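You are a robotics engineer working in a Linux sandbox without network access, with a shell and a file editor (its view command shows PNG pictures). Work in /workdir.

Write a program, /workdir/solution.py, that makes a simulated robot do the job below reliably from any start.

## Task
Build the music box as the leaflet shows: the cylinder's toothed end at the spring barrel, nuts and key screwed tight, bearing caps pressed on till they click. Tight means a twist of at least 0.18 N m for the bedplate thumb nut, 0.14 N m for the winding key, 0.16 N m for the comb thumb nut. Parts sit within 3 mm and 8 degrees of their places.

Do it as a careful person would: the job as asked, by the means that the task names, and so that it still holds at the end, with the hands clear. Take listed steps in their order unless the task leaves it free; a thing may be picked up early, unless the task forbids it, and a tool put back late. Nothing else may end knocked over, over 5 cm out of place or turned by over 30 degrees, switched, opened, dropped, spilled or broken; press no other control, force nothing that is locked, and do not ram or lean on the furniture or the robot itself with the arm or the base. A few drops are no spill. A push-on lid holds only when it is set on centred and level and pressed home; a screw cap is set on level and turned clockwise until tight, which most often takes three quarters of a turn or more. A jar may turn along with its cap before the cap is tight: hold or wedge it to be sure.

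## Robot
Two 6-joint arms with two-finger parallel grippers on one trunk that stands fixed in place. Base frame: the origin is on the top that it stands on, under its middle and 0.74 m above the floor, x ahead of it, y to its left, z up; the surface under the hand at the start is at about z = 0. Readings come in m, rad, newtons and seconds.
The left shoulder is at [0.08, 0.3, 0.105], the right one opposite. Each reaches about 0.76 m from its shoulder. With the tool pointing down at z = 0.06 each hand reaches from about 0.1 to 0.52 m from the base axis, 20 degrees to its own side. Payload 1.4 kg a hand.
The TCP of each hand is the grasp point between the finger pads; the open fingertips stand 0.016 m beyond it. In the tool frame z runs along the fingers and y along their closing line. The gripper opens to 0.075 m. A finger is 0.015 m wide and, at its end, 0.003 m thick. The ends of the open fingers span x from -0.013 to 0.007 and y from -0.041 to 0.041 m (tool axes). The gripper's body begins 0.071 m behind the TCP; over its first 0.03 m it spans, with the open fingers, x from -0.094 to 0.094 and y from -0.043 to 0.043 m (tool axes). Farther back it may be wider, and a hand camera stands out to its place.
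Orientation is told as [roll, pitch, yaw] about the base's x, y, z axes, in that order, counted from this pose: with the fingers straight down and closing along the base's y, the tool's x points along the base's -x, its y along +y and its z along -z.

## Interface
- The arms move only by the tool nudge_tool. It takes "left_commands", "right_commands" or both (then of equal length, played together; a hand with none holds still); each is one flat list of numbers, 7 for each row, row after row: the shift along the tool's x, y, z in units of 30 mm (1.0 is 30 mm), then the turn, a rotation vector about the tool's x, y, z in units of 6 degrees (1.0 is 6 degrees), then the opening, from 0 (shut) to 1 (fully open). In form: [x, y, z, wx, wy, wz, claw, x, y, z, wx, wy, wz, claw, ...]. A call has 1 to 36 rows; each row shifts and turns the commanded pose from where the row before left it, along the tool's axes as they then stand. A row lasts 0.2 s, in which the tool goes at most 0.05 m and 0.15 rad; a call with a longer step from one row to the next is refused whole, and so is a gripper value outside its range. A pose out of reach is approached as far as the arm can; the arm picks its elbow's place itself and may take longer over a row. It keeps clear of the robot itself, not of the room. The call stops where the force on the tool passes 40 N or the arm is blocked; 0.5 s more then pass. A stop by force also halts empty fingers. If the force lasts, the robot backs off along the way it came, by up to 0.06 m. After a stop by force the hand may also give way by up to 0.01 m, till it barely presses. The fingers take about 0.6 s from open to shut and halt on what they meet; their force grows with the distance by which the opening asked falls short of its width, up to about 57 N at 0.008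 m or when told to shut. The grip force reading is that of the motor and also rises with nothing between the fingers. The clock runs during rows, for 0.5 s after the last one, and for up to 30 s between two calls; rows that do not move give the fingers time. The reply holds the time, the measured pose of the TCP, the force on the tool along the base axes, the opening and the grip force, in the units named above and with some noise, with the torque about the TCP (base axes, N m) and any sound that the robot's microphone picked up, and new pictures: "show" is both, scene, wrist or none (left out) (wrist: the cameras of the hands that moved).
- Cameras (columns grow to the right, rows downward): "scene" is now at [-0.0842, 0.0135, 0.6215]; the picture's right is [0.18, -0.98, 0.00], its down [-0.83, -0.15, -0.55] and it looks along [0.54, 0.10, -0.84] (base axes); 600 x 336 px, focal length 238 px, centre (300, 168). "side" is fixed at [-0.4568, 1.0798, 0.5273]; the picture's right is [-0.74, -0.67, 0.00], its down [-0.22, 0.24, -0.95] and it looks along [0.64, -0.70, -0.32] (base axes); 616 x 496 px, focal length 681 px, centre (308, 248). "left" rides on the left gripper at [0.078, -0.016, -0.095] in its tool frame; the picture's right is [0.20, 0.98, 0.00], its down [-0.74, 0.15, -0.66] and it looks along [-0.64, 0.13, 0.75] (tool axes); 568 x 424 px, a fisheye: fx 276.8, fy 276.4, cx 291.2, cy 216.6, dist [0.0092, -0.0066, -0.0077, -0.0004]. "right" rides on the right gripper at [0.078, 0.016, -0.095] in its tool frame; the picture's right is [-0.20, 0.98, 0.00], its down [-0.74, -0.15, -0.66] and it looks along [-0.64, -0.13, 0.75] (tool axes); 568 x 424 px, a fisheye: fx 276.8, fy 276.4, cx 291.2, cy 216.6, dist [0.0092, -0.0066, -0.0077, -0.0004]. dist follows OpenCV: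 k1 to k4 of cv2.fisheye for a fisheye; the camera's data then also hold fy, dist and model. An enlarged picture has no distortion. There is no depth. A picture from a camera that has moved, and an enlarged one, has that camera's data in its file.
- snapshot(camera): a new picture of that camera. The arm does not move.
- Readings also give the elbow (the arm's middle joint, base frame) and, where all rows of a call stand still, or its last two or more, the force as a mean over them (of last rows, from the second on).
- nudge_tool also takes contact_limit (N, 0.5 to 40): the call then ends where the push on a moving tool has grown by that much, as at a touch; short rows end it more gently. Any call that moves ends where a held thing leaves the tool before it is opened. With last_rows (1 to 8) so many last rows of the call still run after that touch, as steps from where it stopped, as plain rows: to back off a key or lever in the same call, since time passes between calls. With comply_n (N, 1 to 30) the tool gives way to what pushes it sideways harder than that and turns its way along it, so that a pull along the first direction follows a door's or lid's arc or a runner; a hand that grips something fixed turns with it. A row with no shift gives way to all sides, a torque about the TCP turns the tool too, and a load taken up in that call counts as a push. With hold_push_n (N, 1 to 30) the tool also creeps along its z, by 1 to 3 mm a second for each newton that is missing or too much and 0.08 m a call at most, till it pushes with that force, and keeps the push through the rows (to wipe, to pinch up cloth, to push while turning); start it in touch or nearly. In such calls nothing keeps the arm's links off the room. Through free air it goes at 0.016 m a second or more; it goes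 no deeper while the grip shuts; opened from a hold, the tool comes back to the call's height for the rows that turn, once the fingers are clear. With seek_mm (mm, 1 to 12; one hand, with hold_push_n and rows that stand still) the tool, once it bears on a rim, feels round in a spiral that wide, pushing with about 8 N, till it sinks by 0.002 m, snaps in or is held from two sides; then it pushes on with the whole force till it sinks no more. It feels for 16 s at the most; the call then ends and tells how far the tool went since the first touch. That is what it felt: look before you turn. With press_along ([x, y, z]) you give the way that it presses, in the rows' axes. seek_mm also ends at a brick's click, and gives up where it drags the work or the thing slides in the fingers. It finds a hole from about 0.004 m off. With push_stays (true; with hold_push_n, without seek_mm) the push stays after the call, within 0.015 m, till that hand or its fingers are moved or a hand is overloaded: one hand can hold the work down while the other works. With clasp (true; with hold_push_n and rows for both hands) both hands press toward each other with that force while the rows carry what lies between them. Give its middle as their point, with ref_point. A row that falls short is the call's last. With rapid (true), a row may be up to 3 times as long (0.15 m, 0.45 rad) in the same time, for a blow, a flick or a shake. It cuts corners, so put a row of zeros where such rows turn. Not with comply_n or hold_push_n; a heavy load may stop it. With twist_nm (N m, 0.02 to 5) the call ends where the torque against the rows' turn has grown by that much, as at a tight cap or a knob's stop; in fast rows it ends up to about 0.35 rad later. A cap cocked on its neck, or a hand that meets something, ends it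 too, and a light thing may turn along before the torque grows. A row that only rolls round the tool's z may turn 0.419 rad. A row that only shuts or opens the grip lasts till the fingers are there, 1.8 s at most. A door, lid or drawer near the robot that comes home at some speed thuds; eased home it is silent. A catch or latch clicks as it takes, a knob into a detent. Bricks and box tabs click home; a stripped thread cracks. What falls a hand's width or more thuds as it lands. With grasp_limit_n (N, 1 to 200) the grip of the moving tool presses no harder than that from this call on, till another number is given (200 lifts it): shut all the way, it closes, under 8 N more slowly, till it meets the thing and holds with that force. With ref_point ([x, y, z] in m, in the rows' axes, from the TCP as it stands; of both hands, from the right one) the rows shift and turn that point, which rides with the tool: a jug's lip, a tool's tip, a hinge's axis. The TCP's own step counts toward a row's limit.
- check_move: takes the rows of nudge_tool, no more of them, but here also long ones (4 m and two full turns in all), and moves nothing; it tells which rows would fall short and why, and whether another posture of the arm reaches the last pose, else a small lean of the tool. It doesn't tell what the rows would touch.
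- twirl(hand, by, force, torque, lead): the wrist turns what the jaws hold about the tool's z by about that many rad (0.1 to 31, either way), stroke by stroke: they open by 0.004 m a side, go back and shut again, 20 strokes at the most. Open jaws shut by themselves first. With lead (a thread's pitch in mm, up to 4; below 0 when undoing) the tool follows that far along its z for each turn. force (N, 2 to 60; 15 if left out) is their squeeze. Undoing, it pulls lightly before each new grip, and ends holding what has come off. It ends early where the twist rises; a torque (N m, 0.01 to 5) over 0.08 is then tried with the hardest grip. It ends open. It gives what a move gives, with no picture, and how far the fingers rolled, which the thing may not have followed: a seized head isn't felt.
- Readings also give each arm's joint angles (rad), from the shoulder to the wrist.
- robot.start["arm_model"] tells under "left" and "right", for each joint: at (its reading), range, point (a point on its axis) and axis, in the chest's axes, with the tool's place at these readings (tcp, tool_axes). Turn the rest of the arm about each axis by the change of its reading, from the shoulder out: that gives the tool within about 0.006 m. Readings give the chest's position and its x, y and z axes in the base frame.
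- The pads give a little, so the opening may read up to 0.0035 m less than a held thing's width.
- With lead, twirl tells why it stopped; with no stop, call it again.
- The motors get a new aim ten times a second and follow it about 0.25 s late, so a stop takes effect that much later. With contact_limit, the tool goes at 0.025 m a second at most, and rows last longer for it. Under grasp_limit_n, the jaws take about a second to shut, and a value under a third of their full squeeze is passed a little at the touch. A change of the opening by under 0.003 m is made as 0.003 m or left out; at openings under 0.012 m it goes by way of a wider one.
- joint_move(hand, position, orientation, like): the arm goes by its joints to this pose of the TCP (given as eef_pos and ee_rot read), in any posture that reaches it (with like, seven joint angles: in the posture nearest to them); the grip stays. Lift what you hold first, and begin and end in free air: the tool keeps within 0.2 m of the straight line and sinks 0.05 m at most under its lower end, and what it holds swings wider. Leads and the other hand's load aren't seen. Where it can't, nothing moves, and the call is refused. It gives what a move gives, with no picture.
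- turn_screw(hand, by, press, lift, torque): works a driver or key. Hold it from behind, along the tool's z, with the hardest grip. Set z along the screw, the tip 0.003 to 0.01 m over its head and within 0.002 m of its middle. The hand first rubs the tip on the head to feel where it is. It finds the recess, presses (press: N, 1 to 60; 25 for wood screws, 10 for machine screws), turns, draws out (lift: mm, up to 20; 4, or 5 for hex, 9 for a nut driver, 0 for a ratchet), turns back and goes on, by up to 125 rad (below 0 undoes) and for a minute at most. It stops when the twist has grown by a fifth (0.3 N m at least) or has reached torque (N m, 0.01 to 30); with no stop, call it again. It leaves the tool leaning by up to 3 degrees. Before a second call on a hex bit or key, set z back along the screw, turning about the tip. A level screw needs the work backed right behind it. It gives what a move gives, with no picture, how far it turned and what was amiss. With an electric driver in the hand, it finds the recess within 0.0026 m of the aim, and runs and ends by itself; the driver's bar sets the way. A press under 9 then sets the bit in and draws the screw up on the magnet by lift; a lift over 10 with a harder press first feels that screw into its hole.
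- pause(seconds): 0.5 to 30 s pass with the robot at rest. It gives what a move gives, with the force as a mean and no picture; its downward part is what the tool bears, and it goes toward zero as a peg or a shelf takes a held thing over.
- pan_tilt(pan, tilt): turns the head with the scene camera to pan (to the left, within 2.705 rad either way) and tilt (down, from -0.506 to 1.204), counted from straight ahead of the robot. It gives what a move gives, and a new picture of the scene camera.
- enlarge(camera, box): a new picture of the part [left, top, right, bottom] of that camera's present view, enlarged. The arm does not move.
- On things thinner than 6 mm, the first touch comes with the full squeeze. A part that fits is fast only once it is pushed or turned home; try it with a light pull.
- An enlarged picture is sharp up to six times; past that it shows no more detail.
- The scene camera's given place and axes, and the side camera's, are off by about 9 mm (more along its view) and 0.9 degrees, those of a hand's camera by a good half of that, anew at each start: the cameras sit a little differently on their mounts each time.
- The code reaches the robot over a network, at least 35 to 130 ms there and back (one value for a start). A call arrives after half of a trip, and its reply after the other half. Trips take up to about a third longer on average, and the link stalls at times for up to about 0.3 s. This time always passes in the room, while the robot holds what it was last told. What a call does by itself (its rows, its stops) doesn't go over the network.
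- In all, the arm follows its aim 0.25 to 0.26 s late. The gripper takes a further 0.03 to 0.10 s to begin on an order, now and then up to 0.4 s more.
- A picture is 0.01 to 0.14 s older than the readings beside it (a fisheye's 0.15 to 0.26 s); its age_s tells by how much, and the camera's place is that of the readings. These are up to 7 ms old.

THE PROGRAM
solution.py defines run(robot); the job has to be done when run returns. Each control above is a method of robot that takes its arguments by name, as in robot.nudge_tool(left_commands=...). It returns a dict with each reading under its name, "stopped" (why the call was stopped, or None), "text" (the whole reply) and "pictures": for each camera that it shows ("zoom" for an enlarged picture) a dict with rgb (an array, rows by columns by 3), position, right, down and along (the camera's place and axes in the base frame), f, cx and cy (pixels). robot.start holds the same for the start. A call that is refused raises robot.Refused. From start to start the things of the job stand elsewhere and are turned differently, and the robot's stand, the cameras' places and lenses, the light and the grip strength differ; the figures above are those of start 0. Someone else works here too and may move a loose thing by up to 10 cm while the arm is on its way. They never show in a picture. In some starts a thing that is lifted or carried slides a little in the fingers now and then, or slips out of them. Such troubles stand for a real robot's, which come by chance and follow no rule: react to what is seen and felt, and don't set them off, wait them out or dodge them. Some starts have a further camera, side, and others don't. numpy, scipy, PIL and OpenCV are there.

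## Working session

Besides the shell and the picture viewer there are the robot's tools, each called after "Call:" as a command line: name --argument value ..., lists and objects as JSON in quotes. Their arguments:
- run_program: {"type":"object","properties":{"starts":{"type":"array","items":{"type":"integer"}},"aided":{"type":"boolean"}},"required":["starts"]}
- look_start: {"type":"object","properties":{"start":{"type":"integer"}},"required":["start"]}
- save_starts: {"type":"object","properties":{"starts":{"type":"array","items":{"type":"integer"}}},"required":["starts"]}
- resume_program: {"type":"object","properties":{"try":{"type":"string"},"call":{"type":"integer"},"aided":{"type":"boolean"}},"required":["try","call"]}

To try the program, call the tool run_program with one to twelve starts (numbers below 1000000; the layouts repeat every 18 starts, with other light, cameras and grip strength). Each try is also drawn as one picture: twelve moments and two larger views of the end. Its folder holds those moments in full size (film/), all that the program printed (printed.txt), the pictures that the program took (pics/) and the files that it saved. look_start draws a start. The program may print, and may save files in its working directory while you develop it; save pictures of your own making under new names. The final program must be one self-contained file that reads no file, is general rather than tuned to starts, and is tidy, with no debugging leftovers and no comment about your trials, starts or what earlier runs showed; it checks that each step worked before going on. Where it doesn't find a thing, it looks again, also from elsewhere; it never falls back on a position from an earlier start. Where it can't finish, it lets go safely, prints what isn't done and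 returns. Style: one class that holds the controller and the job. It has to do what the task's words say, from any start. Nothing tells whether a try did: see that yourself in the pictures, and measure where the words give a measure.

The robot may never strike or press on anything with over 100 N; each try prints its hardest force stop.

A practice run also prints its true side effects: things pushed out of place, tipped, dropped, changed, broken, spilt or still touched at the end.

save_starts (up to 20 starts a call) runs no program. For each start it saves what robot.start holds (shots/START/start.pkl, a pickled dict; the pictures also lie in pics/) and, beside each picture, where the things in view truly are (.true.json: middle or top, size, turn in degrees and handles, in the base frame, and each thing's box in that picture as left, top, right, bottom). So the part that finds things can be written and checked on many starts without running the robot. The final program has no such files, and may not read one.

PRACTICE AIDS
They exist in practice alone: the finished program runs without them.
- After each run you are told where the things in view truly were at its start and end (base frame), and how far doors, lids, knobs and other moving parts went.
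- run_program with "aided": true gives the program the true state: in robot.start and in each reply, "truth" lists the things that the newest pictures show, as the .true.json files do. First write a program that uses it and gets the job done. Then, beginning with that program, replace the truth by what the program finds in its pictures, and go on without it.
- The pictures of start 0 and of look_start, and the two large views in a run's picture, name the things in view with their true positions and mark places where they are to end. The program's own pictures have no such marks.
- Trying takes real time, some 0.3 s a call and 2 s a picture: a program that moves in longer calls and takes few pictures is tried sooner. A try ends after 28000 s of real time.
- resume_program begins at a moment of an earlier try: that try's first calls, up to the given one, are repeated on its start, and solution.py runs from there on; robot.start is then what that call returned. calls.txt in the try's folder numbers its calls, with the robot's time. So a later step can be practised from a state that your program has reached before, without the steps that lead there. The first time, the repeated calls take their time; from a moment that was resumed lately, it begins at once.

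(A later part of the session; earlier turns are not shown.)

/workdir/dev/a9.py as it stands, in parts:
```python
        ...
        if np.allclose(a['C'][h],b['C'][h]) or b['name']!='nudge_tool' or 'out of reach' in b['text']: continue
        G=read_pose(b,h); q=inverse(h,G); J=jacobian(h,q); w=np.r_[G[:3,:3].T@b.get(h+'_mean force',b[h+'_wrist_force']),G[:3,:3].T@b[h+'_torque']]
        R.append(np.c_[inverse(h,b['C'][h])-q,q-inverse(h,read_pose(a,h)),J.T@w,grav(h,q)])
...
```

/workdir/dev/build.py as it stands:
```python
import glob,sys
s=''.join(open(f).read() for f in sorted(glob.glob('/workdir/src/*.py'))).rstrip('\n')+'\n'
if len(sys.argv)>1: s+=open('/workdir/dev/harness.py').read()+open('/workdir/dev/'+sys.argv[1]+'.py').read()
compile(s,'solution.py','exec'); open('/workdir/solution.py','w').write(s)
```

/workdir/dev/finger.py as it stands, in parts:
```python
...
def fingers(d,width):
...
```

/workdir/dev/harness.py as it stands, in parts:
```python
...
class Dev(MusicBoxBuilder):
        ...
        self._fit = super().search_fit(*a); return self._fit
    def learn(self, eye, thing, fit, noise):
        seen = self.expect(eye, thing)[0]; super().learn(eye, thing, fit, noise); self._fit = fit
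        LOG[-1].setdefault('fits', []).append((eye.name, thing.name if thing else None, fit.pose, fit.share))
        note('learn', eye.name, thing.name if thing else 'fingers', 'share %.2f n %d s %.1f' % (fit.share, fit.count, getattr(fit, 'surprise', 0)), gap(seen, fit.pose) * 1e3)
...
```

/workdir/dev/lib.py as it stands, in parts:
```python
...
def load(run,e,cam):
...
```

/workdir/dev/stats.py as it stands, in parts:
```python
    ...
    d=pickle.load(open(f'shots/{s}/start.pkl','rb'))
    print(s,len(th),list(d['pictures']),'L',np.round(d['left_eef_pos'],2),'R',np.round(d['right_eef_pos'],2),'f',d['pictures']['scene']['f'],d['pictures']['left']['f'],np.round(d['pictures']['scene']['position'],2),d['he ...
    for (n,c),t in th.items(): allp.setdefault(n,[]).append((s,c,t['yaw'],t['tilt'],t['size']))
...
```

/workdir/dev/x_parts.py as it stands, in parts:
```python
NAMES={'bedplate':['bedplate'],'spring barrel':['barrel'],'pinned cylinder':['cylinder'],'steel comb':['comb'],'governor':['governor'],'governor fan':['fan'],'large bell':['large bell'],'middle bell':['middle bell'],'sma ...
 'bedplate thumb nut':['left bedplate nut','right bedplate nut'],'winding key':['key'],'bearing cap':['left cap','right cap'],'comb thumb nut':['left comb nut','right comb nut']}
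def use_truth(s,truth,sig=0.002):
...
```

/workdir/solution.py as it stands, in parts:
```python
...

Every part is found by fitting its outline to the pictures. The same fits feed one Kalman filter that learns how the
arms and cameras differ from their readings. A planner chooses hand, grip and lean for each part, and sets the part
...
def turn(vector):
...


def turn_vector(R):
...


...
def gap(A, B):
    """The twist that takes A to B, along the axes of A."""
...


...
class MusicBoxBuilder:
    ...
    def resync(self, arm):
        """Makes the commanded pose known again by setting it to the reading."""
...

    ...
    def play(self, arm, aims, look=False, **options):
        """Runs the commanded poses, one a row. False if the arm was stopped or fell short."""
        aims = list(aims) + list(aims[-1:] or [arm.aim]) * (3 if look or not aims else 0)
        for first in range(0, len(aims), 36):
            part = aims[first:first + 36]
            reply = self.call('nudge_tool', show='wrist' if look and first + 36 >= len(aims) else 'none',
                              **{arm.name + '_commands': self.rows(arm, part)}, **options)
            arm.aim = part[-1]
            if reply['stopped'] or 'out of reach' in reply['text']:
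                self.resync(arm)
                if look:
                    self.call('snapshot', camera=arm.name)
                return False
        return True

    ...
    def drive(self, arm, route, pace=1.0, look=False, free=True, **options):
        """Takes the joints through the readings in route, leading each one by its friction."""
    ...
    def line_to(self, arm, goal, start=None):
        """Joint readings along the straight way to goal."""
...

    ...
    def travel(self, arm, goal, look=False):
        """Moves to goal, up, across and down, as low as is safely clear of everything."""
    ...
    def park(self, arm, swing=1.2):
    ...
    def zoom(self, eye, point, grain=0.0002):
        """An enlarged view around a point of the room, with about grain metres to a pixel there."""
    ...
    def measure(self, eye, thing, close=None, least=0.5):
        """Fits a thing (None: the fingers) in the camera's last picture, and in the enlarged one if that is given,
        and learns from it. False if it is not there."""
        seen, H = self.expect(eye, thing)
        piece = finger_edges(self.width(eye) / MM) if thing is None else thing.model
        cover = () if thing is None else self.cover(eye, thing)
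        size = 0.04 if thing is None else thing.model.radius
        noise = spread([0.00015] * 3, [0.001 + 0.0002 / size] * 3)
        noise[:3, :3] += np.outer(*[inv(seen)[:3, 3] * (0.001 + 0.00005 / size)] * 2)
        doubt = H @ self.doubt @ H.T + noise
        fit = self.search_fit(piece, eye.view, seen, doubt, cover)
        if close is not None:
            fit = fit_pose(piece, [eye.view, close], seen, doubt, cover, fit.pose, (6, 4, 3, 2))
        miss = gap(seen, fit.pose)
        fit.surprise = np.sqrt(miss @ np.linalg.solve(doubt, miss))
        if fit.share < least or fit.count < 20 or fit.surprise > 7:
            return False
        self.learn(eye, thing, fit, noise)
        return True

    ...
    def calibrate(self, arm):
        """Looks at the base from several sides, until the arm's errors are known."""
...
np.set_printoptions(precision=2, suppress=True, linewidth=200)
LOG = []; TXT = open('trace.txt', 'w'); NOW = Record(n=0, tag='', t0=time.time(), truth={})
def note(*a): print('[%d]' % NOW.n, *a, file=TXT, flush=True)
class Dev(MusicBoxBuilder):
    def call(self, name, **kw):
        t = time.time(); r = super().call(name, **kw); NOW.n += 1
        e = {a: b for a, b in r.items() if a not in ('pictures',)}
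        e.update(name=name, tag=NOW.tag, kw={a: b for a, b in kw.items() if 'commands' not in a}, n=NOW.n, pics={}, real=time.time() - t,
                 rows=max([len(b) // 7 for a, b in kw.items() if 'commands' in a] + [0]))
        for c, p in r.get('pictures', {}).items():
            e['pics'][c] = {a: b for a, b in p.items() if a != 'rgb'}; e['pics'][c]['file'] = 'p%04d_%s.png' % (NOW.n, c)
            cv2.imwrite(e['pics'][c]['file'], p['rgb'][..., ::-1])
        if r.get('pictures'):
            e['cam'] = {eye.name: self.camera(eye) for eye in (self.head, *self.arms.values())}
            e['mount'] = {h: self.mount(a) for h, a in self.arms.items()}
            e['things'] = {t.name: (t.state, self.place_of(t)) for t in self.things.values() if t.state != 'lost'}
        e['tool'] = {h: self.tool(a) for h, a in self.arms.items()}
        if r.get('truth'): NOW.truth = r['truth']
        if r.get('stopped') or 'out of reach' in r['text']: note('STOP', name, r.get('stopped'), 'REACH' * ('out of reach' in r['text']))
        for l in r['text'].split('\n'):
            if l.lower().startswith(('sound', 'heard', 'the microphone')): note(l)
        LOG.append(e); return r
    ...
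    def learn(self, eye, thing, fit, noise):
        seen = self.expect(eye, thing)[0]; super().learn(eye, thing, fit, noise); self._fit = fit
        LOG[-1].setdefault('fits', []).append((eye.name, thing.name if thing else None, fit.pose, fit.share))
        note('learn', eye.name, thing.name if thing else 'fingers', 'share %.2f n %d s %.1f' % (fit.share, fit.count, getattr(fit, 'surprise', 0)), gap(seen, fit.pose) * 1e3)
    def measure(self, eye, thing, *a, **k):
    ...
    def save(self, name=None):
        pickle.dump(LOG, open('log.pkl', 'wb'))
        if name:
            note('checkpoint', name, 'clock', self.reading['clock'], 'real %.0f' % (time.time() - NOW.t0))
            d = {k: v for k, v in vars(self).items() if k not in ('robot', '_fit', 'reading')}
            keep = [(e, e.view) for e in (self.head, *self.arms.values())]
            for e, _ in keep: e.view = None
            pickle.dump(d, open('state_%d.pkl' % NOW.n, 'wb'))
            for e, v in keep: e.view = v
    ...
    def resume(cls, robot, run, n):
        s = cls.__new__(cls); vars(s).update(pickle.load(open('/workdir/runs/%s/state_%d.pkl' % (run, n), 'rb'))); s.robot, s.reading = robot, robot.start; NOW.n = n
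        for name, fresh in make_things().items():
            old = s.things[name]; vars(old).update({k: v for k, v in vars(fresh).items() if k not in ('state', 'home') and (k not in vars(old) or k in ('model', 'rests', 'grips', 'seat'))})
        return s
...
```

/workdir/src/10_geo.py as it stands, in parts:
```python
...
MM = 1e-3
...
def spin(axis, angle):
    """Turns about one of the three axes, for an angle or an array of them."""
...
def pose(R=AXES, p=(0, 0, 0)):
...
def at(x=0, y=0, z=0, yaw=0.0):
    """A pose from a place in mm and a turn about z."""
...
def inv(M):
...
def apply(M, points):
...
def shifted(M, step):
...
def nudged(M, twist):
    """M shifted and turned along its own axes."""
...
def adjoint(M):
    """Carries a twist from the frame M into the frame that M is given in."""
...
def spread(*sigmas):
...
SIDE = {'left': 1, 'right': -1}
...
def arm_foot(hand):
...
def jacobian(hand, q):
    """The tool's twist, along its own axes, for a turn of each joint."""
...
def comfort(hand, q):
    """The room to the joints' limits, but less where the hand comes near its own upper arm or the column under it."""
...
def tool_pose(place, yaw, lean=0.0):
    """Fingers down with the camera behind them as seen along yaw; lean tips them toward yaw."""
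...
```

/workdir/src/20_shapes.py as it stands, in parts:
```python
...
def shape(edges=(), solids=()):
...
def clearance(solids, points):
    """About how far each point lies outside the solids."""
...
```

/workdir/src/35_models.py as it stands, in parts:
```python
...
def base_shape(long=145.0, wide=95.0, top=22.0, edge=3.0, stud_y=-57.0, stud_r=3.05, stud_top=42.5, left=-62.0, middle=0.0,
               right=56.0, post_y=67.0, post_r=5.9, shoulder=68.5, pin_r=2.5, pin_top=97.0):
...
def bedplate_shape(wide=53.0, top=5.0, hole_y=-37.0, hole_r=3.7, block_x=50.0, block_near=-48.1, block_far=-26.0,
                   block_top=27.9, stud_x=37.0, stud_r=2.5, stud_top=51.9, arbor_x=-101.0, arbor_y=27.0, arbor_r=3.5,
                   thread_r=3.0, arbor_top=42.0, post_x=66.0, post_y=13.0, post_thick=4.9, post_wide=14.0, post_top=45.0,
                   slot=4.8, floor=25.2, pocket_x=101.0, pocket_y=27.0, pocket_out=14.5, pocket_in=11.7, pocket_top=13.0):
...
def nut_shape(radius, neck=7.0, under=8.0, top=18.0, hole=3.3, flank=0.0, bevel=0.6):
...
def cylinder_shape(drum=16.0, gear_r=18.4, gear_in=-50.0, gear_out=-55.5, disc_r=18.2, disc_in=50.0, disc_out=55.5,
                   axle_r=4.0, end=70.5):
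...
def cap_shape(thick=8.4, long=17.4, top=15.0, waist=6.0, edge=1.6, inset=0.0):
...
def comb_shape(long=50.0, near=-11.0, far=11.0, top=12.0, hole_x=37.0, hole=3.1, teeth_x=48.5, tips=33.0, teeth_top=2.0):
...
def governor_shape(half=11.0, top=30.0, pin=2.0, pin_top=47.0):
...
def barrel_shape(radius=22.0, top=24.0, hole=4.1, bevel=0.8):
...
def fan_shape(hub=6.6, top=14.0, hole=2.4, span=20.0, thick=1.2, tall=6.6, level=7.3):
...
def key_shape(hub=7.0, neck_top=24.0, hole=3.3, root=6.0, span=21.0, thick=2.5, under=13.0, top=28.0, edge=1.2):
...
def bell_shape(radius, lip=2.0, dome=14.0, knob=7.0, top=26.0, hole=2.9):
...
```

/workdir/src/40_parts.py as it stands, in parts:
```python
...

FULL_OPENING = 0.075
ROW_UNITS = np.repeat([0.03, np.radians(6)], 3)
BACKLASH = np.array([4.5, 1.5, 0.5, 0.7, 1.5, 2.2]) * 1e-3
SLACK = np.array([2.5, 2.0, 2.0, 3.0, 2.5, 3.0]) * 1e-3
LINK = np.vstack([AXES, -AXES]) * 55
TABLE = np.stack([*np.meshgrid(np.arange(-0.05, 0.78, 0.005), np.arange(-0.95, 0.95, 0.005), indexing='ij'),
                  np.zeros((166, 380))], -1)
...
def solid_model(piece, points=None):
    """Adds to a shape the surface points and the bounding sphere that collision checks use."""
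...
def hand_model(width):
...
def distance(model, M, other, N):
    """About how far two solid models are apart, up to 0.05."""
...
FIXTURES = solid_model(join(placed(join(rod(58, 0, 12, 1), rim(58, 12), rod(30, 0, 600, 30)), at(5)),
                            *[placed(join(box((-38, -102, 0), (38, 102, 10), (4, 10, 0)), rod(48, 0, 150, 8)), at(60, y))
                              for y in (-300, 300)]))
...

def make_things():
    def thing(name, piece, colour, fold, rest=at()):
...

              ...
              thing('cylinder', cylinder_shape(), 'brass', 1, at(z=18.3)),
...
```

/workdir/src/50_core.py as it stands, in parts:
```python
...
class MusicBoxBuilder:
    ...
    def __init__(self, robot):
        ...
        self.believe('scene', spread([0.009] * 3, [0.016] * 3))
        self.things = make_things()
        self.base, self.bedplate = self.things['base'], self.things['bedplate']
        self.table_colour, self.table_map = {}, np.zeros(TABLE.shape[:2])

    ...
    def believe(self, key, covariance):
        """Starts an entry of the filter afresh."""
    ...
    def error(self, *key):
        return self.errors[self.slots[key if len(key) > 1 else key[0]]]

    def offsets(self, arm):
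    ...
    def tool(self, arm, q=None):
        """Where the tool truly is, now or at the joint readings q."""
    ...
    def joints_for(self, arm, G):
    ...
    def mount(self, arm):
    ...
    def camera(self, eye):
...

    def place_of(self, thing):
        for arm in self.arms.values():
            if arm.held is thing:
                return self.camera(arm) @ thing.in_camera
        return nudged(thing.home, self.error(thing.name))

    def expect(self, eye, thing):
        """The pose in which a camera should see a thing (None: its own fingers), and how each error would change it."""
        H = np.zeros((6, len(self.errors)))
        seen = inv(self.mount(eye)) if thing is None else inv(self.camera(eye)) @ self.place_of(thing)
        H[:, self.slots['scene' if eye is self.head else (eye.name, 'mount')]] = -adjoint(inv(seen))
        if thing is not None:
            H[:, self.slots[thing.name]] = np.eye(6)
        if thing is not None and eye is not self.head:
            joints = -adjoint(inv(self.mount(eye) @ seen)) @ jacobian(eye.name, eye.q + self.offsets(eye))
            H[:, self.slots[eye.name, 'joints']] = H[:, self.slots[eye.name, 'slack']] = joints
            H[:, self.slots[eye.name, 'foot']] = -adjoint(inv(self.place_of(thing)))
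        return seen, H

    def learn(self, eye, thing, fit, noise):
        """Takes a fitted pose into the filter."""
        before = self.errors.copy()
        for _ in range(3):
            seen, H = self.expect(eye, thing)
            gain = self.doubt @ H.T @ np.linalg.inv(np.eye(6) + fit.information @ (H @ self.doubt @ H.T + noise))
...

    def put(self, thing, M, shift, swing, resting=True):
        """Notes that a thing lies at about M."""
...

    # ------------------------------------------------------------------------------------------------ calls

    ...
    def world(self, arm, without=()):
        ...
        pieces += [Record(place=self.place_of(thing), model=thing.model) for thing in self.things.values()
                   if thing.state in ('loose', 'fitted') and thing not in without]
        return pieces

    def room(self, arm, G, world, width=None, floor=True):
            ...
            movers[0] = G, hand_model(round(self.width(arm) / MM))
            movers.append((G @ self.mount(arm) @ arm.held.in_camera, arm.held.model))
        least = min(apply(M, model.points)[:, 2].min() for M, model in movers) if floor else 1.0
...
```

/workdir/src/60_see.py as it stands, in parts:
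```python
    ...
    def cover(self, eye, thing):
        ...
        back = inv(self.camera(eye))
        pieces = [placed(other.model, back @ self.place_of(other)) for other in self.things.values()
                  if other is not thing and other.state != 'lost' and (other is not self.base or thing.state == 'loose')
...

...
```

```bash
cd /workdir && python3 - <<'E'
s=open('src/40_parts.py').read()
a=s.index('def make_things')
s=s[:a]+'''def yaws(count):
    return pose(spin(2, np.arange(count) * 2 * np.pi / count))


def grips(width, height, ways=(0,), y=0, leans=LEANS, final=LEANS):
    """Ways to hold a part by the point at y and height; only those with a lean in final may seat it."""
    return [Record(pose=tool_pose(np.array([0, y, height]) * MM, np.radians(way), np.radians(lean)) @ at(z=-13),
                   width=width * MM, final=lean in final, cost=(min(abs(lean), 25) / 25) ** 2)
            for way in ways for lean in leans]


def make_things():
    def thing(kind, piece, colour, likes, holds, rests=(at(),)):
        """likes: the turns that leave it looking the same; rests: the ways in which it can lie on the table."""
        model = solid_model(piece)
        holds = [grip for grip in holds if distance(hand_model(round((grip.width + CLEAR) / MM)), grip.pose, model, at()) > 0]
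        return Record(kind=kind, model=model, colour=colour, likes=likes, grips=holds, rests=rests,
                      state='lost', host=None, home=None)

    rolls = pose(spin(0, np.radians(np.arange(0, 360, 15))))
    lying = pose(spin(0, np.pi / 2), np.array([0, 14, 7]) * MM)
    by_wings = grips(42, 21, (90,), leans=(0, 20, -20, -38, 52, 70, -70, 90, -90, 110, -110, 125), final=())
    things = [thing('base', base_shape(), 'wood', yaws(1), [], [at(z=6)]),
              thing('bedplate', bedplate_shape(), 'tan', yaws(1), grips(22, 12, (0, 180), -37)),
              thing('cylinder', cylinder_shape(), 'brass', rolls, grips(32, -3, (0, 180)), [at(z=18.3)]),
              thing('comb', comb_shape(), 'steel', yaws(1), grips(22, 7.5, (0, 180))),
              thing('governor', governor_shape(), 'black', yaws(4), grips(22, 18)),
              thing('barrel', barrel_shape(), 'orange', yaws(24), grips(44, 9)),
              thing('fan', fan_shape(), 'brass', yaws(2), grips(13, 7)),
              thing('key', key_shape(), 'steel', yaws(2), grips(14, 17, final=(0,)) + by_wings, [lying, at()])]
    for _ in range(2):
        things += [thing('bedplate nut', nut_shape(13, 6.9, hole=3.7), 'black', yaws(24), grips(26, 9, final=(0,))),
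                   thing('cap', cap_shape(), 'red', yaws(2), grips(17, 8, (90,)) + grips(35, 8)),
                   thing('comb nut', nut_shape(11.5, 6.3, hole=2.75), 'brass', yaws(24), grips(23, 9, final=(0,)))]
    things += [thing(size + ' bell', bell_shape(radius), 'steel', yaws(24), grips(14, 21))
               for size, radius in (('large', 25), ('middle', 21.5), ('small', 18))]
    for number, one in enumerate(things):
        one.name = (one.kind, number)
    return things


def step(kind, host, seat, depth, torque=0.0, click=False, free=False):
    """One step of the leaflet. depth: how far over its seat a part first meets its host; free: any turn about z will do."""
    return Record(kind=kind, host=host, seat=seat, depth=depth * MM, torque=torque, click=click, free=free, thing=None)


def make_steps():
    sides = (-1, 1)
    return [step('bedplate', 'base', at(0, -20, 22), 20.5),
            *[step('bedplate nut', 'base', at(100 * side, -57, 27), 15.5, 0.18) for side in sides],
            step('cylinder', 'bedplate', at(0, 13, 29.3), 19),
            *[step('cap', 'bedplate', at(66 * side, 13, 39), 6, click=True) for side in sides],
            step('comb', 'bedplate', at(0, -37, 28), 24),
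            *[step('comb nut', 'bedplate', at(37 * side, -37, 40), 12, 0.16) for side in sides],
            step('governor', 'bedplate', at(101, 27, 5), 8), step('barrel', 'bedplate', at(-101, 27, 5), 37),
            step('fan', 'governor', at(0, 0, 30), 17, free=True),
            step('key', 'bedplate', at(-101, 27, 29), 13, 0.14, free=True),
            *[step(size + ' bell', 'base', at(x, 67, 68.5), 28.5) for size, x in (('large', -62), ('middle', 0), ('small', 56))]]
'''
s=s.replace("FULL_OPENING = 0.075\n","FULL_OPENING = 0.075\nCLEAR = 0.016\nLEANS = (0, 10, -10, 20, -20, 30, -30, 40)\n")
open('src/40_parts.py','w').write(s)

s=open('src/50_core.py').read()
s=s.replace('''        self.things = make_things()
        self.base, self.bedplate = self.things['base'], self.things['bedplate']
''','''        self.things, self.steps, self.failures = make_things(), make_steps(), []
        self.base, self.bedplate = self.things[:2]
''')
a=s.index('    def place_of'); b=s.index('    def learn')
s=s[:a]+'''    def place_of(self, thing):
        """Where a thing is. Its home is given in its host's frame: the room, another thing or the camera of a hand."""
        own = nudged(thing.home, self.error(thing.name))
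        if thing.host is None:
            return own
        return (self.camera(thing.host) if thing.state == 'held' else self.place_of(thing.host)) @ own

    def expect(self, eye, thing):
        """The pose in which a camera should see a thing (None: its own fingers), and how each error would change it."""
        H = np.zeros((6, len(self.errors)))
        seen = inv(self.mount(eye)) if thing is None else inv(self.camera(eye)) @ self.place_of(thing)
        carrier = thing
        while carrier is not None and carrier is not eye:
            H[:, self.slots[carrier.name]] = adjoint(inv(self.place_of(thing)) @ self.place_of(carrier))
            carrier = carrier.host
        if carrier is None:
            H[:, self.slots['scene' if eye is self.head else (eye.name, 'mount')]] = -adjoint(inv(seen))
        if carrier is None and thing is not None and eye is not self.head:
            joints = -adjoint(inv(self.mount(eye) @ seen)) @ jacobian(eye.name, eye.q + self.offsets(eye))
            H[:, self.slots[eye.name, 'joints']] = H[:, self.slots[eye.name, 'slack']] = joints
            H[:, self.slots[eye.name, 'foot']] = -adjoint(inv(self.place_of(thing)))
        return seen, H

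'''+s[b:]
a=s.index('    def put'); b=s.index('    # ------------------------------------------------------------------------------------------------ calls')
s=s[:a]+'''    def put(self, thing, M, shift, swing, host=None, level=(0.0003, 0.003)):
        """Notes that a thing rests at about M, on the table or on its host."""
        axes = adjoint(pose(M[:3, :3].T))
        thing.host, thing.home, thing.state = host, M, 'loose' if host is None else 'fitted'
        self.believe(thing.name, axes @ spread(shift, shift, level[0], level[1], level[1], swing) @ axes.T)

'''+s[b:]
s=s.replace("return self.errors[self.slots[key if len(key) > 1 else key[0]]]","return self.errors[self.slots[key if len(key) > 1 else key[0]]]")
s=s.replace("self.things.values()","self.things").replace("(G @ self.mount(arm) @ arm.held.in_camera, arm.held.model)","(G @ self.in_hand(arm), arm.held.model)")
s=s.replace("    def expect(","    def in_hand(self, arm):\n        return inv(self.tool(arm)) @ self.place_of(arm.held)\n\n    def expect(")
s=s.replace("and thing not in without]","and not any(thing is other for other in without)]")
open('src/50_core.py','w').write(s)
s=open('src/60_see.py').read()
s=s.replace("self.things.values()","self.things")
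open('src/60_see.py','w').write(s)
E
cat > src/70_plan.py <<'E'
    # ------------------------------------------------------------------------------------------------ planning

    def first(self, kind):
        return next(thing for thing in self.things if thing.kind == kind)

    def seats(self, step, thing):
        """All the poses in which a thing would sit right, in its host's frame."""
        return step.seat @ (yaws(24) if step.free else thing.likes)

    def effort(self, thing, places, steps):
        """How awkward it is to hold a thing at places, by arm and by grip, where the hand also has to make each of
        the given steps from there. Infinite where it cannot be done."""
        G = places[..., None, :, :] @ np.array([grip.pose for grip in thing.grips])
        lowest = (G[..., 2, :3] @ hand_model(40).points.T).min(-1) + G[..., 2, 3]
        usable = (lowest > 0.0005) & (G[..., 2, 2] < -0.5)
        out = np.full((*usable.shape, 2), np.inf)
        G = G[usable]
        for number, arm in enumerate(self.arms.values()):
            joints = [self.joints_for(arm, M) for M in (G, *[move(G) for move in steps])]
            room = np.min([comfort(arm.name, q) for q in joints], axis=0)
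            cost = np.where(room > 0.02, 0.1 / room.clip(0.02) + 0.5 * joints[0][:, 4] ** 2, np.inf)
            for _, M in [failure for failure in self.failures if failure[0] is arm]:
                cost += 3 * np.exp(-np.square((G - M)[:, :3] / [0.4, 0.4, 0.4, 0.03]).sum((1, 2)))
            out[usable, number] = cost
        return out.reshape(*usable.shape[:-1], -1)

    def crowding(self, arm, thing, grip, place, seated):
        """A cost that grows as the open hand comes near other things, with the thing held at place."""
        G, world = place @ grip.pose, self.world(arm, [thing])
        hand = hand_model(round(min(grip.width + CLEAR, FULL_OPENING) / MM))
        room = min(distance(hand, G, piece.model, piece.place) for piece in world)
        if not seated:
            room = min(room, *[distance(thing.model, place, piece.model, piece.place) + 0.004 for piece in world])
        return np.inf if room < 0.0002 else 0.004 / room + 0.01 / max(distance(hand, G, FIXTURES, at()), 0.002)

    def free_places(self, thing):
        """Poses in which a thing could be set down for a while."""
        bare = cv2.distanceTransform((cv2.medianBlur(self.table_map.astype(np.float32), 5) > 0.5).astype(np.uint8), cv2.DIST_L2, 3)
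        spots, room = TABLE[::6, ::6].reshape(-1, 3), bare[::6, ::6].ravel() * 0.005
        for piece in self.world(None, [thing]):
            room = np.minimum(room, clearance(piece.model.solids, apply(inv(piece.place), spots + 0.008 * Z)))
        out = np.array([np.linalg.norm(spots - arm_foot(hand), axis=1) for hand in SIDE])
        good = (room > 0.6 * thing.model.radius + 0.02) & (out.min(0) > 0.18) & (out.min(0) < 0.46)
        order = np.argsort(-(np.minimum(room, 0.07) + 0.05 * (out.max(0) < 0.5) - 0.1 * np.abs(out.min(0) - 0.33))[good])
        turns = yaws(1 if len(thing.likes) > 8 and thing.kind != 'cylinder' else 12)
        return [pose(p=spot) @ swing @ rest for spot in spots[good][order[:90]] for swing in turns for rest in thing.rests]

    def plan(self, step, thing, relays=()):
        """The cheapest way from where a thing lies to its seat, as a cost and a list of carries. It may be set down
        at the relays, to be taken up in another way or by the other hand."""
        seats = self.place_of(self.first(step.host)) @ self.seats(step, thing)
        lying = np.array([self.place_of(thing), *relays])[:, None] @ thing.likes
        holds = [(grip, arm) for grip in thing.grips for arm in self.arms.values()]
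        over = [lambda G: shifted(G, Z * (step.depth + 0.01))]
        over += [lambda G, way=way: G @ at(yaw=way) for way in ((-0.6, 0.6) if step.torque else ())]
        places = [*lying, seats]
        costs = [*self.effort(thing, lying, [lambda G: G @ at(z=-35), lambda G: shifted(G, 0.012 * Z)]),
                 self.effort(thing, seats, over) + [0 if grip.final else np.inf for grip, _ in holds]]
        least, checked = np.array([cost.min(0) for cost in costs]), set()
        own = np.array([grip.cost + 3 for grip, _ in holds])
        while True:
            ahead, choices = least[-1], []
            for _ in range(2 if relays else 0):
                onward = least[:-1] + own + ahead
                via = np.vstack([least[:-1] + onward.min(1)[:, None], least[-1]])
                via[0] = np.inf
                ahead, choices = via.min(0), [(via.argmin(0), onward.argmin(1)), *choices]
            total = least[0] + own + ahead
            if not np.isfinite(total.min()):
                return np.inf, []
            hold, start, visits = total.argmin(), 0, []
            for ends, next_holds in [*choices, (np.full(len(holds), len(lying)), None)]:
                visits += [(place, costs[place][:, hold].argmin(), hold) for place in (start, ends[hold])]
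                if ends[hold] == len(lying):
                    break
                start, hold = ends[hold], next_holds[ends[hold]]
            if checked.issuperset(visits):
                return total.min(), [Record(grip=holds[hold][0], arm=holds[hold][1], like=thing.likes[like], variant=variant,
                                            goal=places[end][variant], last=end == len(lying))
                                     for (_, like, hold), (end, variant, _) in zip(visits[::2], visits[1::2])]
            for place, like, hold in set(visits) - checked:
                grip, arm = holds[hold]
                costs[place][like, hold] += self.crowding(arm, thing, grip, places[place][like], place == len(lying))
                least[place] = costs[place].min(0)
                checked.add((place, like, hold))

    def choose(self, step):
        """The loose thing to use for a step, and its carries."""
        things = [thing for thing in self.things if thing.kind == step.kind and thing.state == 'loose']
        plans = [(*self.plan(step, thing), thing) for thing in things]
        if min(plan[0] for plan in plans) > 9:
            plans = [(*self.plan(step, thing, self.free_places(thing)), thing) for thing in things]
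        _, carries, thing = min(plans, key=lambda plan: plan[0])
        return thing, carries

E
grep -n "fold\|'base'\]\|in_camera" src/*.py dev/harness.py
```

```text
src/60_see.py:130:        fold = thing.fold if rest[2, 2] > 0.9 else 1
src/60_see.py:131:        count = int(2 * np.pi * model.radius / (3 * blur * grain * fold)) + 1 if fold else 1
src/60_see.py:133:                  for yaw in np.arange(count) * 2 * np.pi / max(fold, 1) / count]
```

```bash
cd /workdir && cat > src/80_act.py <<'E'
    # ------------------------------------------------------------------------------------------------ handling

    def middle(self, thing):
        return apply(self.place_of(thing), thing.model.middle)

    def blur(self, arm, thing):
        """How far a thing may be from where the hand's camera expects it."""
        H = self.expect(arm, thing)[1][:3]
        return np.sqrt(np.trace(H @ self.doubt @ H.T))

    def study(self, arm, thing):
        """Measures a thing in the picture that was just taken, and enlarged."""
        return self.measure(arm, thing, self.zoom(arm, self.middle(thing), max(0.00014, thing.model.radius / 260)))

    def take(self, thing, carry):
        """Picks a thing up. False if the plan has to be made again."""
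        arm, grip = carry.arm, carry.grip
        for other in self.arms.values():
            if other is not arm:
                self.park(other)
        arm.opening = min(1.0, (grip.width + CLEAR) / FULL_OPENING)
        planned = self.place_of(thing)
        for back in (75, 32)[int(self.blur(arm, thing) < 0.005):]:
            if not self.travel(arm, self.place_of(thing) @ carry.like @ grip.pose @ at(z=-back), look=True):
                return self.failed(arm, planned @ carry.like @ grip.pose)
            if not self.study(arm, thing):
                thing.state = 'lost'
                return False
        goal = self.place_of(thing) @ carry.like @ grip.pose
        self.settle(arm, goal @ at(z=-24), within=(0.002, 0.002, 0.003, 0.03, 0.03, 0.03), tries=2)
        self.drive(arm, self.line_to(arm, goal), 0.5)
        self.settle(arm, goal, within=(0.0012, 0.0012, 0.0012, 0.02, 0.02, 0.03), tries=3)
        before = self.tool(arm)
        self.grip(arm, 0)
        if abs(self.width(arm) + 0.0015 - grip.width) > 0.004:
            self.let_go(arm, grip.width)
            return self.failed(arm, goal)
        self.hold(arm, thing, inv(before) @ self.place_of(thing), carry.like @ grip.pose)
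        self.drive(arm, self.line_to(arm, shifted(self.tool(arm), 0.02 * Z)), 0.4, look=True, free=False)
        return self.still_held(arm)

    def failed(self, arm, G):
        """Remembers a pose of the tool that did not work, so that later plans avoid it."""
        self.failures.append((arm, G))
        return False

    def hold(self, arm, thing, in_hand, grip):
        """Notes that the fingers have centred and squared a thing between them."""
        miss = gap(np.eye(4), in_hand @ grip) * [1, 0, 1, 0, 1, 0]
        thing.host, thing.state, arm.held, arm.grasp = arm, 'held', thing, grip
        thing.home = inv(self.mount(arm)) @ nudged(np.eye(4), miss) @ inv(grip)
        self.loosen(arm, 1.0)

    def loosen(self, arm, factor):
        """Allows for the held thing to lie differently in the fingers."""
        thing, frame = arm.held, adjoint(arm.grasp @ at(z=10))
        thing.home = nudged(thing.home, self.error(thing.name))
        self.believe(thing.name, frame @ spread(0.0015 * factor, 0.0007, 0.0015 * factor, 0.015, 0.025 * factor, 0.015) @ frame.T)

    def still_held(self, arm, close=None):
        """Measures the held thing in the fingers; gives it up for lost if it is not there."""
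        thing = arm.held
        if self.width(arm) > 0.005:
            close = close or self.zoom(arm, self.middle(thing), max(0.00012, thing.model.radius / 260))
            for factor in (2, 5, None):
                if self.measure(arm, thing, close):
                    return True
                if factor:
                    self.loosen(arm, factor)
        self.put(thing, self.place_of(thing), 0.03, 0.3)
        thing.state, arm.held = 'lost', None
        return False

    def let_go(self, arm, width, back=0.03):
        """Opens the fingers and draws them off."""
        arm.held = None
        self.grip(arm, width + CLEAR)
        self.drive(arm, self.line_to(arm, self.tool(arm) @ at(z=-back / MM)), 0.5, look=True, free=False)

    def seat_pose(self, step, variant):
        return self.place_of(self.first(step.host)) @ self.seats(step, step.thing)[variant]

    def sight(self, arm, step, variant):
        """Measures the held thing and its host in one picture."""
        close = self.zoom(arm, apply(self.seat_pose(step, variant), Z * step.depth), 0.00016)
        hosts = [self.base] + [thing for thing in (self.bedplate, self.first('governor')) if thing.state == 'fitted']
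        seen = [self.measure(arm, host, close, 0.4) for host in hosts if host.kind != 'governor' or step.host == 'governor']
        return self.still_held(arm, close) and any(seen)

    def offset(self, arm, seat):
        """How far the held thing is from its seat, along and about the axes of the room."""
        M = self.place_of(arm.held)
        return np.r_[M[:3, 3] - seat[:3, 3], turn_vector(M[:3, :3] @ seat[:3, :3].T)]
E
cat > dev/harness.py <<'E'


# ======== dev harness ========
import pickle, sys, time, json
np.set_printoptions(precision=2, suppress=True, linewidth=200)
LOG = []; TXT = open('trace.txt', 'w'); NOW = Record(n=0, tag='', t0=time.time(), truth={})
def note(*a): print('[%d]' % NOW.n, *a, file=TXT, flush=True)
USUAL = ('clock', 'left_', 'right_', 'left joints', 'right joints', 'chest', 'head pan', 'truth')
def nm(t): return '%s#%d' % t.name if t else 'fingers'
class Dev(MusicBoxBuilder):
    def call(self, name, **kw):
        t = time.time(); r = super().call(name, **kw); NOW.n += 1
        e = {a: b for a, b in r.items() if a not in ('pictures',)}
        e.update(name=name, tag=NOW.tag, kw={a: b for a, b in kw.items() if 'commands' not in a}, n=NOW.n, pics={}, real=time.time() - t,
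                 rows=max([len(b) // 7 for a, b in kw.items() if 'commands' in a] + [0]))
        for c, p in r.get('pictures', {}).items():
            e['pics'][c] = {a: b for a, b in p.items() if a != 'rgb'}; e['pics'][c]['file'] = 'p%04d_%s.png' % (NOW.n, c)
            cv2.imwrite(e['pics'][c]['file'], p['rgb'][..., ::-1])
        if r.get('pictures'): self.snap(e)
        e['tool'] = {h: self.tool(a) for h, a in self.arms.items()}; e['aim'] = {h: a.aim for h, a in self.arms.items()}
        if r.get('truth'): NOW.truth = r['truth']
        if r.get('stopped'): note('STOP', name, r.get('stopped'))
        if name not in ('enlarge', 'snapshot'):
            for l in r['text'].split('\n'):
                if l.strip() and not l.startswith(USUAL) and 'picture' not in l: note('TEXT', l[:300])
        LOG.append(e); return r
    def snap(self, e):
        e['cam'] = {eye.name: self.camera(eye) for eye in (self.head, *self.arms.values())}
        e['mount'] = {h: self.mount(a) for h, a in self.arms.items()}
        e['things'] = {t.name: (t.state, self.place_of(t)) for t in self.things if t.state != 'lost'}
    def search_fit(self, *a):
        self._fit = super().search_fit(*a); return self._fit
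    def learn(self, eye, thing, fit, noise):
        seen = self.expect(eye, thing)[0]; super().learn(eye, thing, fit, noise); self._fit = fit
        LOG[-1].setdefault('fits', []).append((eye.name, thing.name if thing else None, fit.pose, fit.share)); self.snap(LOG[-1])
        d = gap(seen, fit.pose); R = (self.camera(eye) @ seen)[:3, :3]
        note('  see', eye.name[0], nm(thing), '%.2f n%d s%.1f' % (fit.share, fit.count, getattr(fit, 'surprise', 0)), (np.r_[R @ d[:3], R @ d[3:]] * 1e3).round(1))
    def measure(self, eye, thing, *a, **k):
        ok = super().measure(eye, thing, *a, **k)
        if not ok: note('  MISS', eye.name, nm(thing), 'share %.2f n %d' % (self._fit.share, self._fit.count))
        return ok
    def settle(self, arm, goal, *a, **k):
        n = NOW.n; r = super().settle(arm, goal, *a, **k); G = self.tool(arm)
        note('  settle %d calls %.1f' % (NOW.n - n, r), ((G[:3, 3] - goal[:3, 3]) * 1e3).round(1)); return r
    def choose(self, step):
        t = time.time(); thing, carries = super().choose(step)
        note('plan', nm(thing), '%.1fs' % (time.time() - t), *['%s lean %.0f -> %s;' % (c.arm.name, np.degrees(np.arccos(np.clip(-(c.goal @ c.grip.pose)[2, 2], -1, 1))), c.goal[:3, 3]) for c in carries]); return thing, carries
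    def save(self, name=None):
        pickle.dump(LOG, open('log.pkl', 'wb'))
        if name:
            note('CHECKPOINT', name, 'clock', self.reading['clock'], 'real %.0f' % (time.time() - NOW.t0))
            d = {k: v for k, v in vars(self).items() if k not in ('robot', '_fit', 'reading')}
            keep = [(e, e.view) for e in (self.head, *self.arms.values())]
            for e, _ in keep: e.view = None
            pickle.dump(d, open('state_%d.pkl' % NOW.n, 'wb'))
            for e, v in keep: e.view = v
    @classmethod
    def resume(cls, robot, run, n):
        s = cls.__new__(cls); vars(s).update(pickle.load(open('/workdir/runs/%s/state_%d.pkl' % (run, n), 'rb'))); s.robot, s.reading = robot, robot.start; NOW.n = n
        for old, fresh in zip(s.things, make_things()):
            vars(old).update({k: v for k, v in vars(fresh).items() if k not in ('state', 'home', 'host')})
        for old, fresh in zip(s.steps, make_steps()): vars(old).update({k: v for k, v in vars(fresh).items() if k != 'thing'})
        return s
    def force(self, arm): return np.r_[self.reading[arm.name + '_wrist_force'], self.reading[arm.name + '_torque']]
def truth_pose(t, thing):
    R = turn(Z * np.radians(t['yaw'])) @ thing.rests[0][:3, :3]
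    P = thing.model.points; return pose(R, np.array(t['centre']) - R @ ((P.min(0) + P.max(0)) / 2))
NAMES = {'spring barrel': 'barrel', 'pinned cylinder': 'cylinder', 'steel comb': 'comb', 'governor fan': 'fan', 'bedplate thumb nut': 'bedplate nut', 'winding key': 'key', 'bearing cap': 'cap', 'comb thumb nut': 'comb nut'}
def use_truth(s, truth, sig=0.002):
    for t in truth:
        th = next(x for x in s.things if x.kind == NAMES.get(t['name'], t['name']) and x.state == 'lost'); s.put(th, truth_pose(t, th), sig, 0.02)
E
cat > dev/x_a.py <<'E'
def run(robot):
    s = Dev(robot)
    try:
        for arm in s.arms.values(): s.resync(arm)
        old=pickle.load(open('/workdir/runs/012_start13/state_206.pkl','rb'))
        s.table_map=old['table_map']; B=pickle.load(open('/workdir/runs/012_start13/log.pkl','rb'))[-2]
        B=[e for e in pickle.load(open('/workdir/runs/012_start13/log.pkl','rb')) if 'things' in e][-1]['things']['base'][1]
        s.put(s.base,at(*(B[:2,3]/MM),6,np.arctan2(B[1,0],B[0,0])),0.01,0.02,level=(0.003,0.003))
        use_truth(s,json.load(open('/workdir/shots/13/pics/000_scene.true.json')))
        for h in ('right','left'):
            s.park(s.arms['left' if h=='right' else 'right']); s.calibrate(s.arms[h])
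            note('errors',*[s.error(h,k)*1e3 for k in ('joints','foot','mount')])
        s.save('calibrated')
        step=s.steps[0]; thing,carries=s.choose(step); step.thing=thing; c=carries[0]; arm=c.arm
        note('F',s.force(arm)); ok=s.take(thing,c); note('took',ok,s.width(arm),s.force(arm),s.place_of(thing)[2]*1e3,s.place_of(s.base)[:3,3]*1e3)
        s.save('took')
    finally: s.save()
E
python3 - <<'E'
import json
t=json.load(open('/workdir/shots/13/pics/000_scene.true.json')); print(type(t), list(t)[:3] if isinstance(t,dict) else '')
E
python3 dev/build.py x_a; cat > dev/t_plan.py <<'E'
import sys,os,pickle,json; os.chdir('/tmp'); exec(open('/workdir/solution.py').read())
class R: pass
r=R(); r.start=pickle.load(open('/workdir/shots/13/start.pkl','rb')); s=Dev(r)
s.table_map=pickle.load(open('/workdir/runs/012_start13/state_206.pkl','rb'))['table_map']
B=[e for e in pickle.load(open('/workdir/runs/012_start13/log.pkl','rb')) if 'things' in e][-1]['things']['base'][1]; print(B[:3,3])
s.put(s.base,at(*(B[:2,3]/MM),6,np.arctan2(B[1,0],B[0,0])),0.01,0.02)
use_truth(s,json.load(open('/workdir/shots/13/pics/000_scene.true.json')))
print([(t.kind,len(t.grips)) for t in s.things])
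for step in s.steps:
    th,c=s.choose(step); s.put(th,step.seat,0.001,0.01,s.first(step.host))
print(open('trace.txt').read())
E
python3 dev/t_plan.py
```

```text
<class 'dict'> ['time_s', 'things']
[0.39 0.08 0.  ]Traceback (most recent call last):
  File "/workdir/dev/t_plan.py", line 7, in <module>
    use_truth(s,json.load(open('/workdir/shots/13/pics/000_scene.true.json')))
    ~~~~~~~~~^^^^^^^^^^^^^^^^^^^^^^^^^^^^^^^^^^^^^^^^^^^^^^^^^^^^^^^^^^^^^^^^^
  File "<string>", line 1416, in use_truth
  File "<string>", line 1416, in <genexpr>
TypeError: string indices must be integers, not 'str'
```

```bash
cd /workdir && sed -i "s/000_scene.true.json')))/000_scene.true.json'))['things'])/" dev/x_a.py dev/t_plan.py && python3 dev/build.py x_a; python3 dev/t_plan.py
```

```text
[0.39 0.08 0.  ]
[('base', 0), ('bedplate', 12), ('cylinder', 16), ('comb', 12), ('governor', 8), ('barrel', 8), ('fan', 8), ('key', 20), ('bedplate nut', 8), ('cap', 16), ('comb nut', 8), ('bedplate nut', 8), ('cap', 16), ('comb nut', 8), ('large bell', 8), ('middle bell', 8), ('small bell', 8)]
[0] plan bedplate#1 0.0s left lean 0 -> [0.37 0.08 0.03];
[0] plan bedplate nut#8 0.2s left lean 0 -> [0.34 0.18 0.03];
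[0] plan bedplate nut#11 0.1s left lean 0 -> [ 0.34 -0.02  0.03];
[0] plan cylinder#2 0.1s right lean 18 -> [0.39 0.08 0.06];
[0] plan cap#9 0.1s left lean 0 -> [0.39 0.15 0.07];
[0] plan cap#12 0.0s left lean 10 -> [0.39 0.02 0.07];
[0] plan comb#3 0.0s right lean 20 -> [0.34 0.08 0.06];
[0] plan comb nut#10 13.8s right lean 0 -> [ 0.13 -0.11  0.  ]; left lean 0 -> [0.34 0.12 0.07];
[0] plan comb nut#13 7.2s right lean 0 -> [ 0.13 -0.11  0.  ]; left lean 0 -> [0.34 0.04 0.07];
[0] plan governor#4 0.0s right lean 20 -> [ 0.4  -0.02  0.03];
[0] plan barrel#5 0.3s left lean 0 -> [0.4  0.18 0.03];
[0] plan fan#6 0.2s right lean 10 -> [ 0.4  -0.02  0.06];
[0] plan key#7 5.4s left lean 0 -> [-0.06  0.61  0.01]; left lean 52 -> [0.01 0.64 0.  ]; left lean 0 -> [0.4  0.18 0.06];
[0] plan large bell#14 8.4s right lean 0 -> [ 0.22 -0.17  0.  ]; left lean 40 -> [0.46 0.14 0.07];
[0] plan middle bell#15 0.0s right lean 40 -> [0.46 0.08 0.07];
[0] plan small bell#16 0.3s right lean 40 -> [0.46 0.03 0.07];
```

```bash
cd /workdir && python3 - <<'E'
s=open('src/70_plan.py').read()
s=s.replace("0.1 / room.clip(0.02) + 0.5 * joints[0][:, 4] ** 2, np.inf)","0.1 / room.clip(0.02) + 0.5 * joints[0][:, 4] ** 2 + 6 * (1 + G[:, 2, 2]), np.inf)")
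s=s.replace("        own = np.array([grip.cost + 3 for grip, _ in holds])\n","").replace("least[:-1] + own + ahead","least[:-1] + CARRY + ahead").replace("least[0] + own + ahead","least[0] + CARRY + ahead")
s=s.replace("        return np.inf if room < 0.0002 else 0.004 / room + 0.01 / max(distance(hand, G, FIXTURES, at()), 0.002)",
"        if room < 0.0002:\n            return np.inf\n        return max(0, 0.005 / room - 0.5) + max(0, 3 - 100 * distance(hand, G, FIXTURES, at()))")
open('src/70_plan.py','w').write(s)
s=open('src/40_parts.py').read()
s=s.replace(", cost=(min(abs(lean), 25) / 25) ** 2)",")").replace("CLEAR = 0.016\n","CLEAR = 0.016\nCARRY = 3.0\n")
open('src/40_parts.py','w').write(s)
E
python3 dev/build.py x_a; python3 dev/t_plan.py | tail -n 16
```

```text
[0] plan bedplate nut#11 0.1s left lean 0 -> [0.34 0.18 0.03];
[0] plan bedplate nut#8 0.0s left lean 0 -> [ 0.34 -0.02  0.03];
[0] plan cylinder#2 0.0s right lean 18 -> [0.39 0.08 0.06];
[0] plan cap#9 0.0s left lean 0 -> [0.39 0.15 0.07];
[0] plan cap#12 0.0s left lean 10 -> [0.39 0.02 0.07];
[0] plan comb#3 0.0s right lean 20 -> [0.34 0.08 0.06];
[0] plan comb nut#10 1.0s right lean 0 -> [ 0.19 -0.05  0.  ]; left lean 0 -> [0.34 0.12 0.07];
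[0] plan comb nut#13 0.5s right lean 0 -> [ 0.19 -0.05  0.  ]; left lean 0 -> [0.34 0.04 0.07];
[0] plan governor#4 0.0s right lean 20 -> [ 0.4  -0.02  0.03];
[0] plan barrel#5 0.1s left lean 0 -> [0.4  0.18 0.03];
[0] plan fan#6 0.2s right lean 10 -> [ 0.4  -0.02  0.06];
[0] plan key#7 1.0s left lean 0 -> [-0.06  0.61  0.01]; left lean 52 -> [ 0.22 -0.05  0.  ]; left lean 0 -> [0.4  0.18 0.06];
[0] plan large bell#14 0.4s right lean 0 -> [ 0.13 -0.02  0.  ]; left lean 20 -> [0.46 0.14 0.07];
[0] plan middle bell#15 0.0s right lean 40 -> [0.46 0.08 0.07];
[0] plan small bell#16 0.1s left lean 30 -> [0.46 0.03 0.07];
```

Call:
run_program --starts '[13]' --aided true

```text
start 13: the program ran to its end; ended at 62 s after 29 calls; force stops 0; side effects: mb bed is still touched; picture: runs/014_start13/film.png
truly, at the start (base frame, m): bedplate middle [0.47, 0.385, 0.026], turned -90.0 degrees; spring barrel middle [0.325, 0.488, 0.012], turned -151.0 degrees; pinned cylinder middle [0.495, -0.203, 0.018], turned -83.0 degrees; steel comb middle [0.388, -0.162, 0.006], turned -110.0 degrees; governor middle [0.208, -0.264, 0.024], turned 76.0 degrees; governor fan middle [0.156, 0.028, 0.007], turned -105.0 degrees; large bell middle [0.313, -0.282, 0.013], turned -112.0 degrees; middle bell middle [0.593, -0.409, 0.013], turned -107.0 degrees; small bell middle [0.228, 0.009, 0.013], turned 158.0 degrees; bedplate thumb nut middle [0.358, 0.271, 0.009], turned 93.0 degrees; bedplate thumb nut middle [0.291, 0.421, 0.009], turned -2.0 degrees; winding key middle [0.269, 0.277, 0.007], turned -102.0 degrees; bearing cap middle [0.216, 0.346, 0.008], turned -38.0 degrees; bearing cap middle [0.171, 0.442, 0.008], turned -92.0 degrees; comb thumb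 nut middle [0.411, -0.312, 0.009], turned 144.0 degrees; comb thumb nut middle [0.409, -0.422, 0.009], turned 104.0 degrees
truly, at the end (base frame, m): bedplate middle [0.463, 0.382, 0.029], turned -90.0 degrees; spring barrel middle [0.325, 0.488, 0.012], turned -151.0 degrees; pinned cylinder middle [0.495, -0.203, 0.018], turned -83.0 degrees; steel comb middle [0.388, -0.162, 0.006], turned -110.0 degrees; governor middle [0.208, -0.264, 0.024], turned 76.0 degrees; governor fan middle [0.156, 0.028, 0.007], turned -105.0 degrees; large bell middle [0.313, -0.282, 0.013], turned -112.0 degrees; middle bell middle [0.593, -0.409, 0.013], turned -107.0 degrees; small bell middle [0.228, 0.009, 0.013], turned 158.0 degrees; bedplate thumb nut middle [0.358, 0.271, 0.009], turned 93.0 degrees; bedplate thumb nut middle [0.291, 0.421, 0.009], turned -2.0 degrees; winding key middle [0.269, 0.277, 0.007], turned -102.0 degrees; bearing cap middle [0.216, 0.346, 0.008], turned -38.0 degrees; bearing cap middle [0.171, 0.442, 0.008], turned -92.0 degrees; comb thumb nut middle [0.411, -0.312, 0.009], turned 144.0 degrees; comb thumb nut middle [0.409, -0.422, 0.009], turned 104.0 degrees
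```

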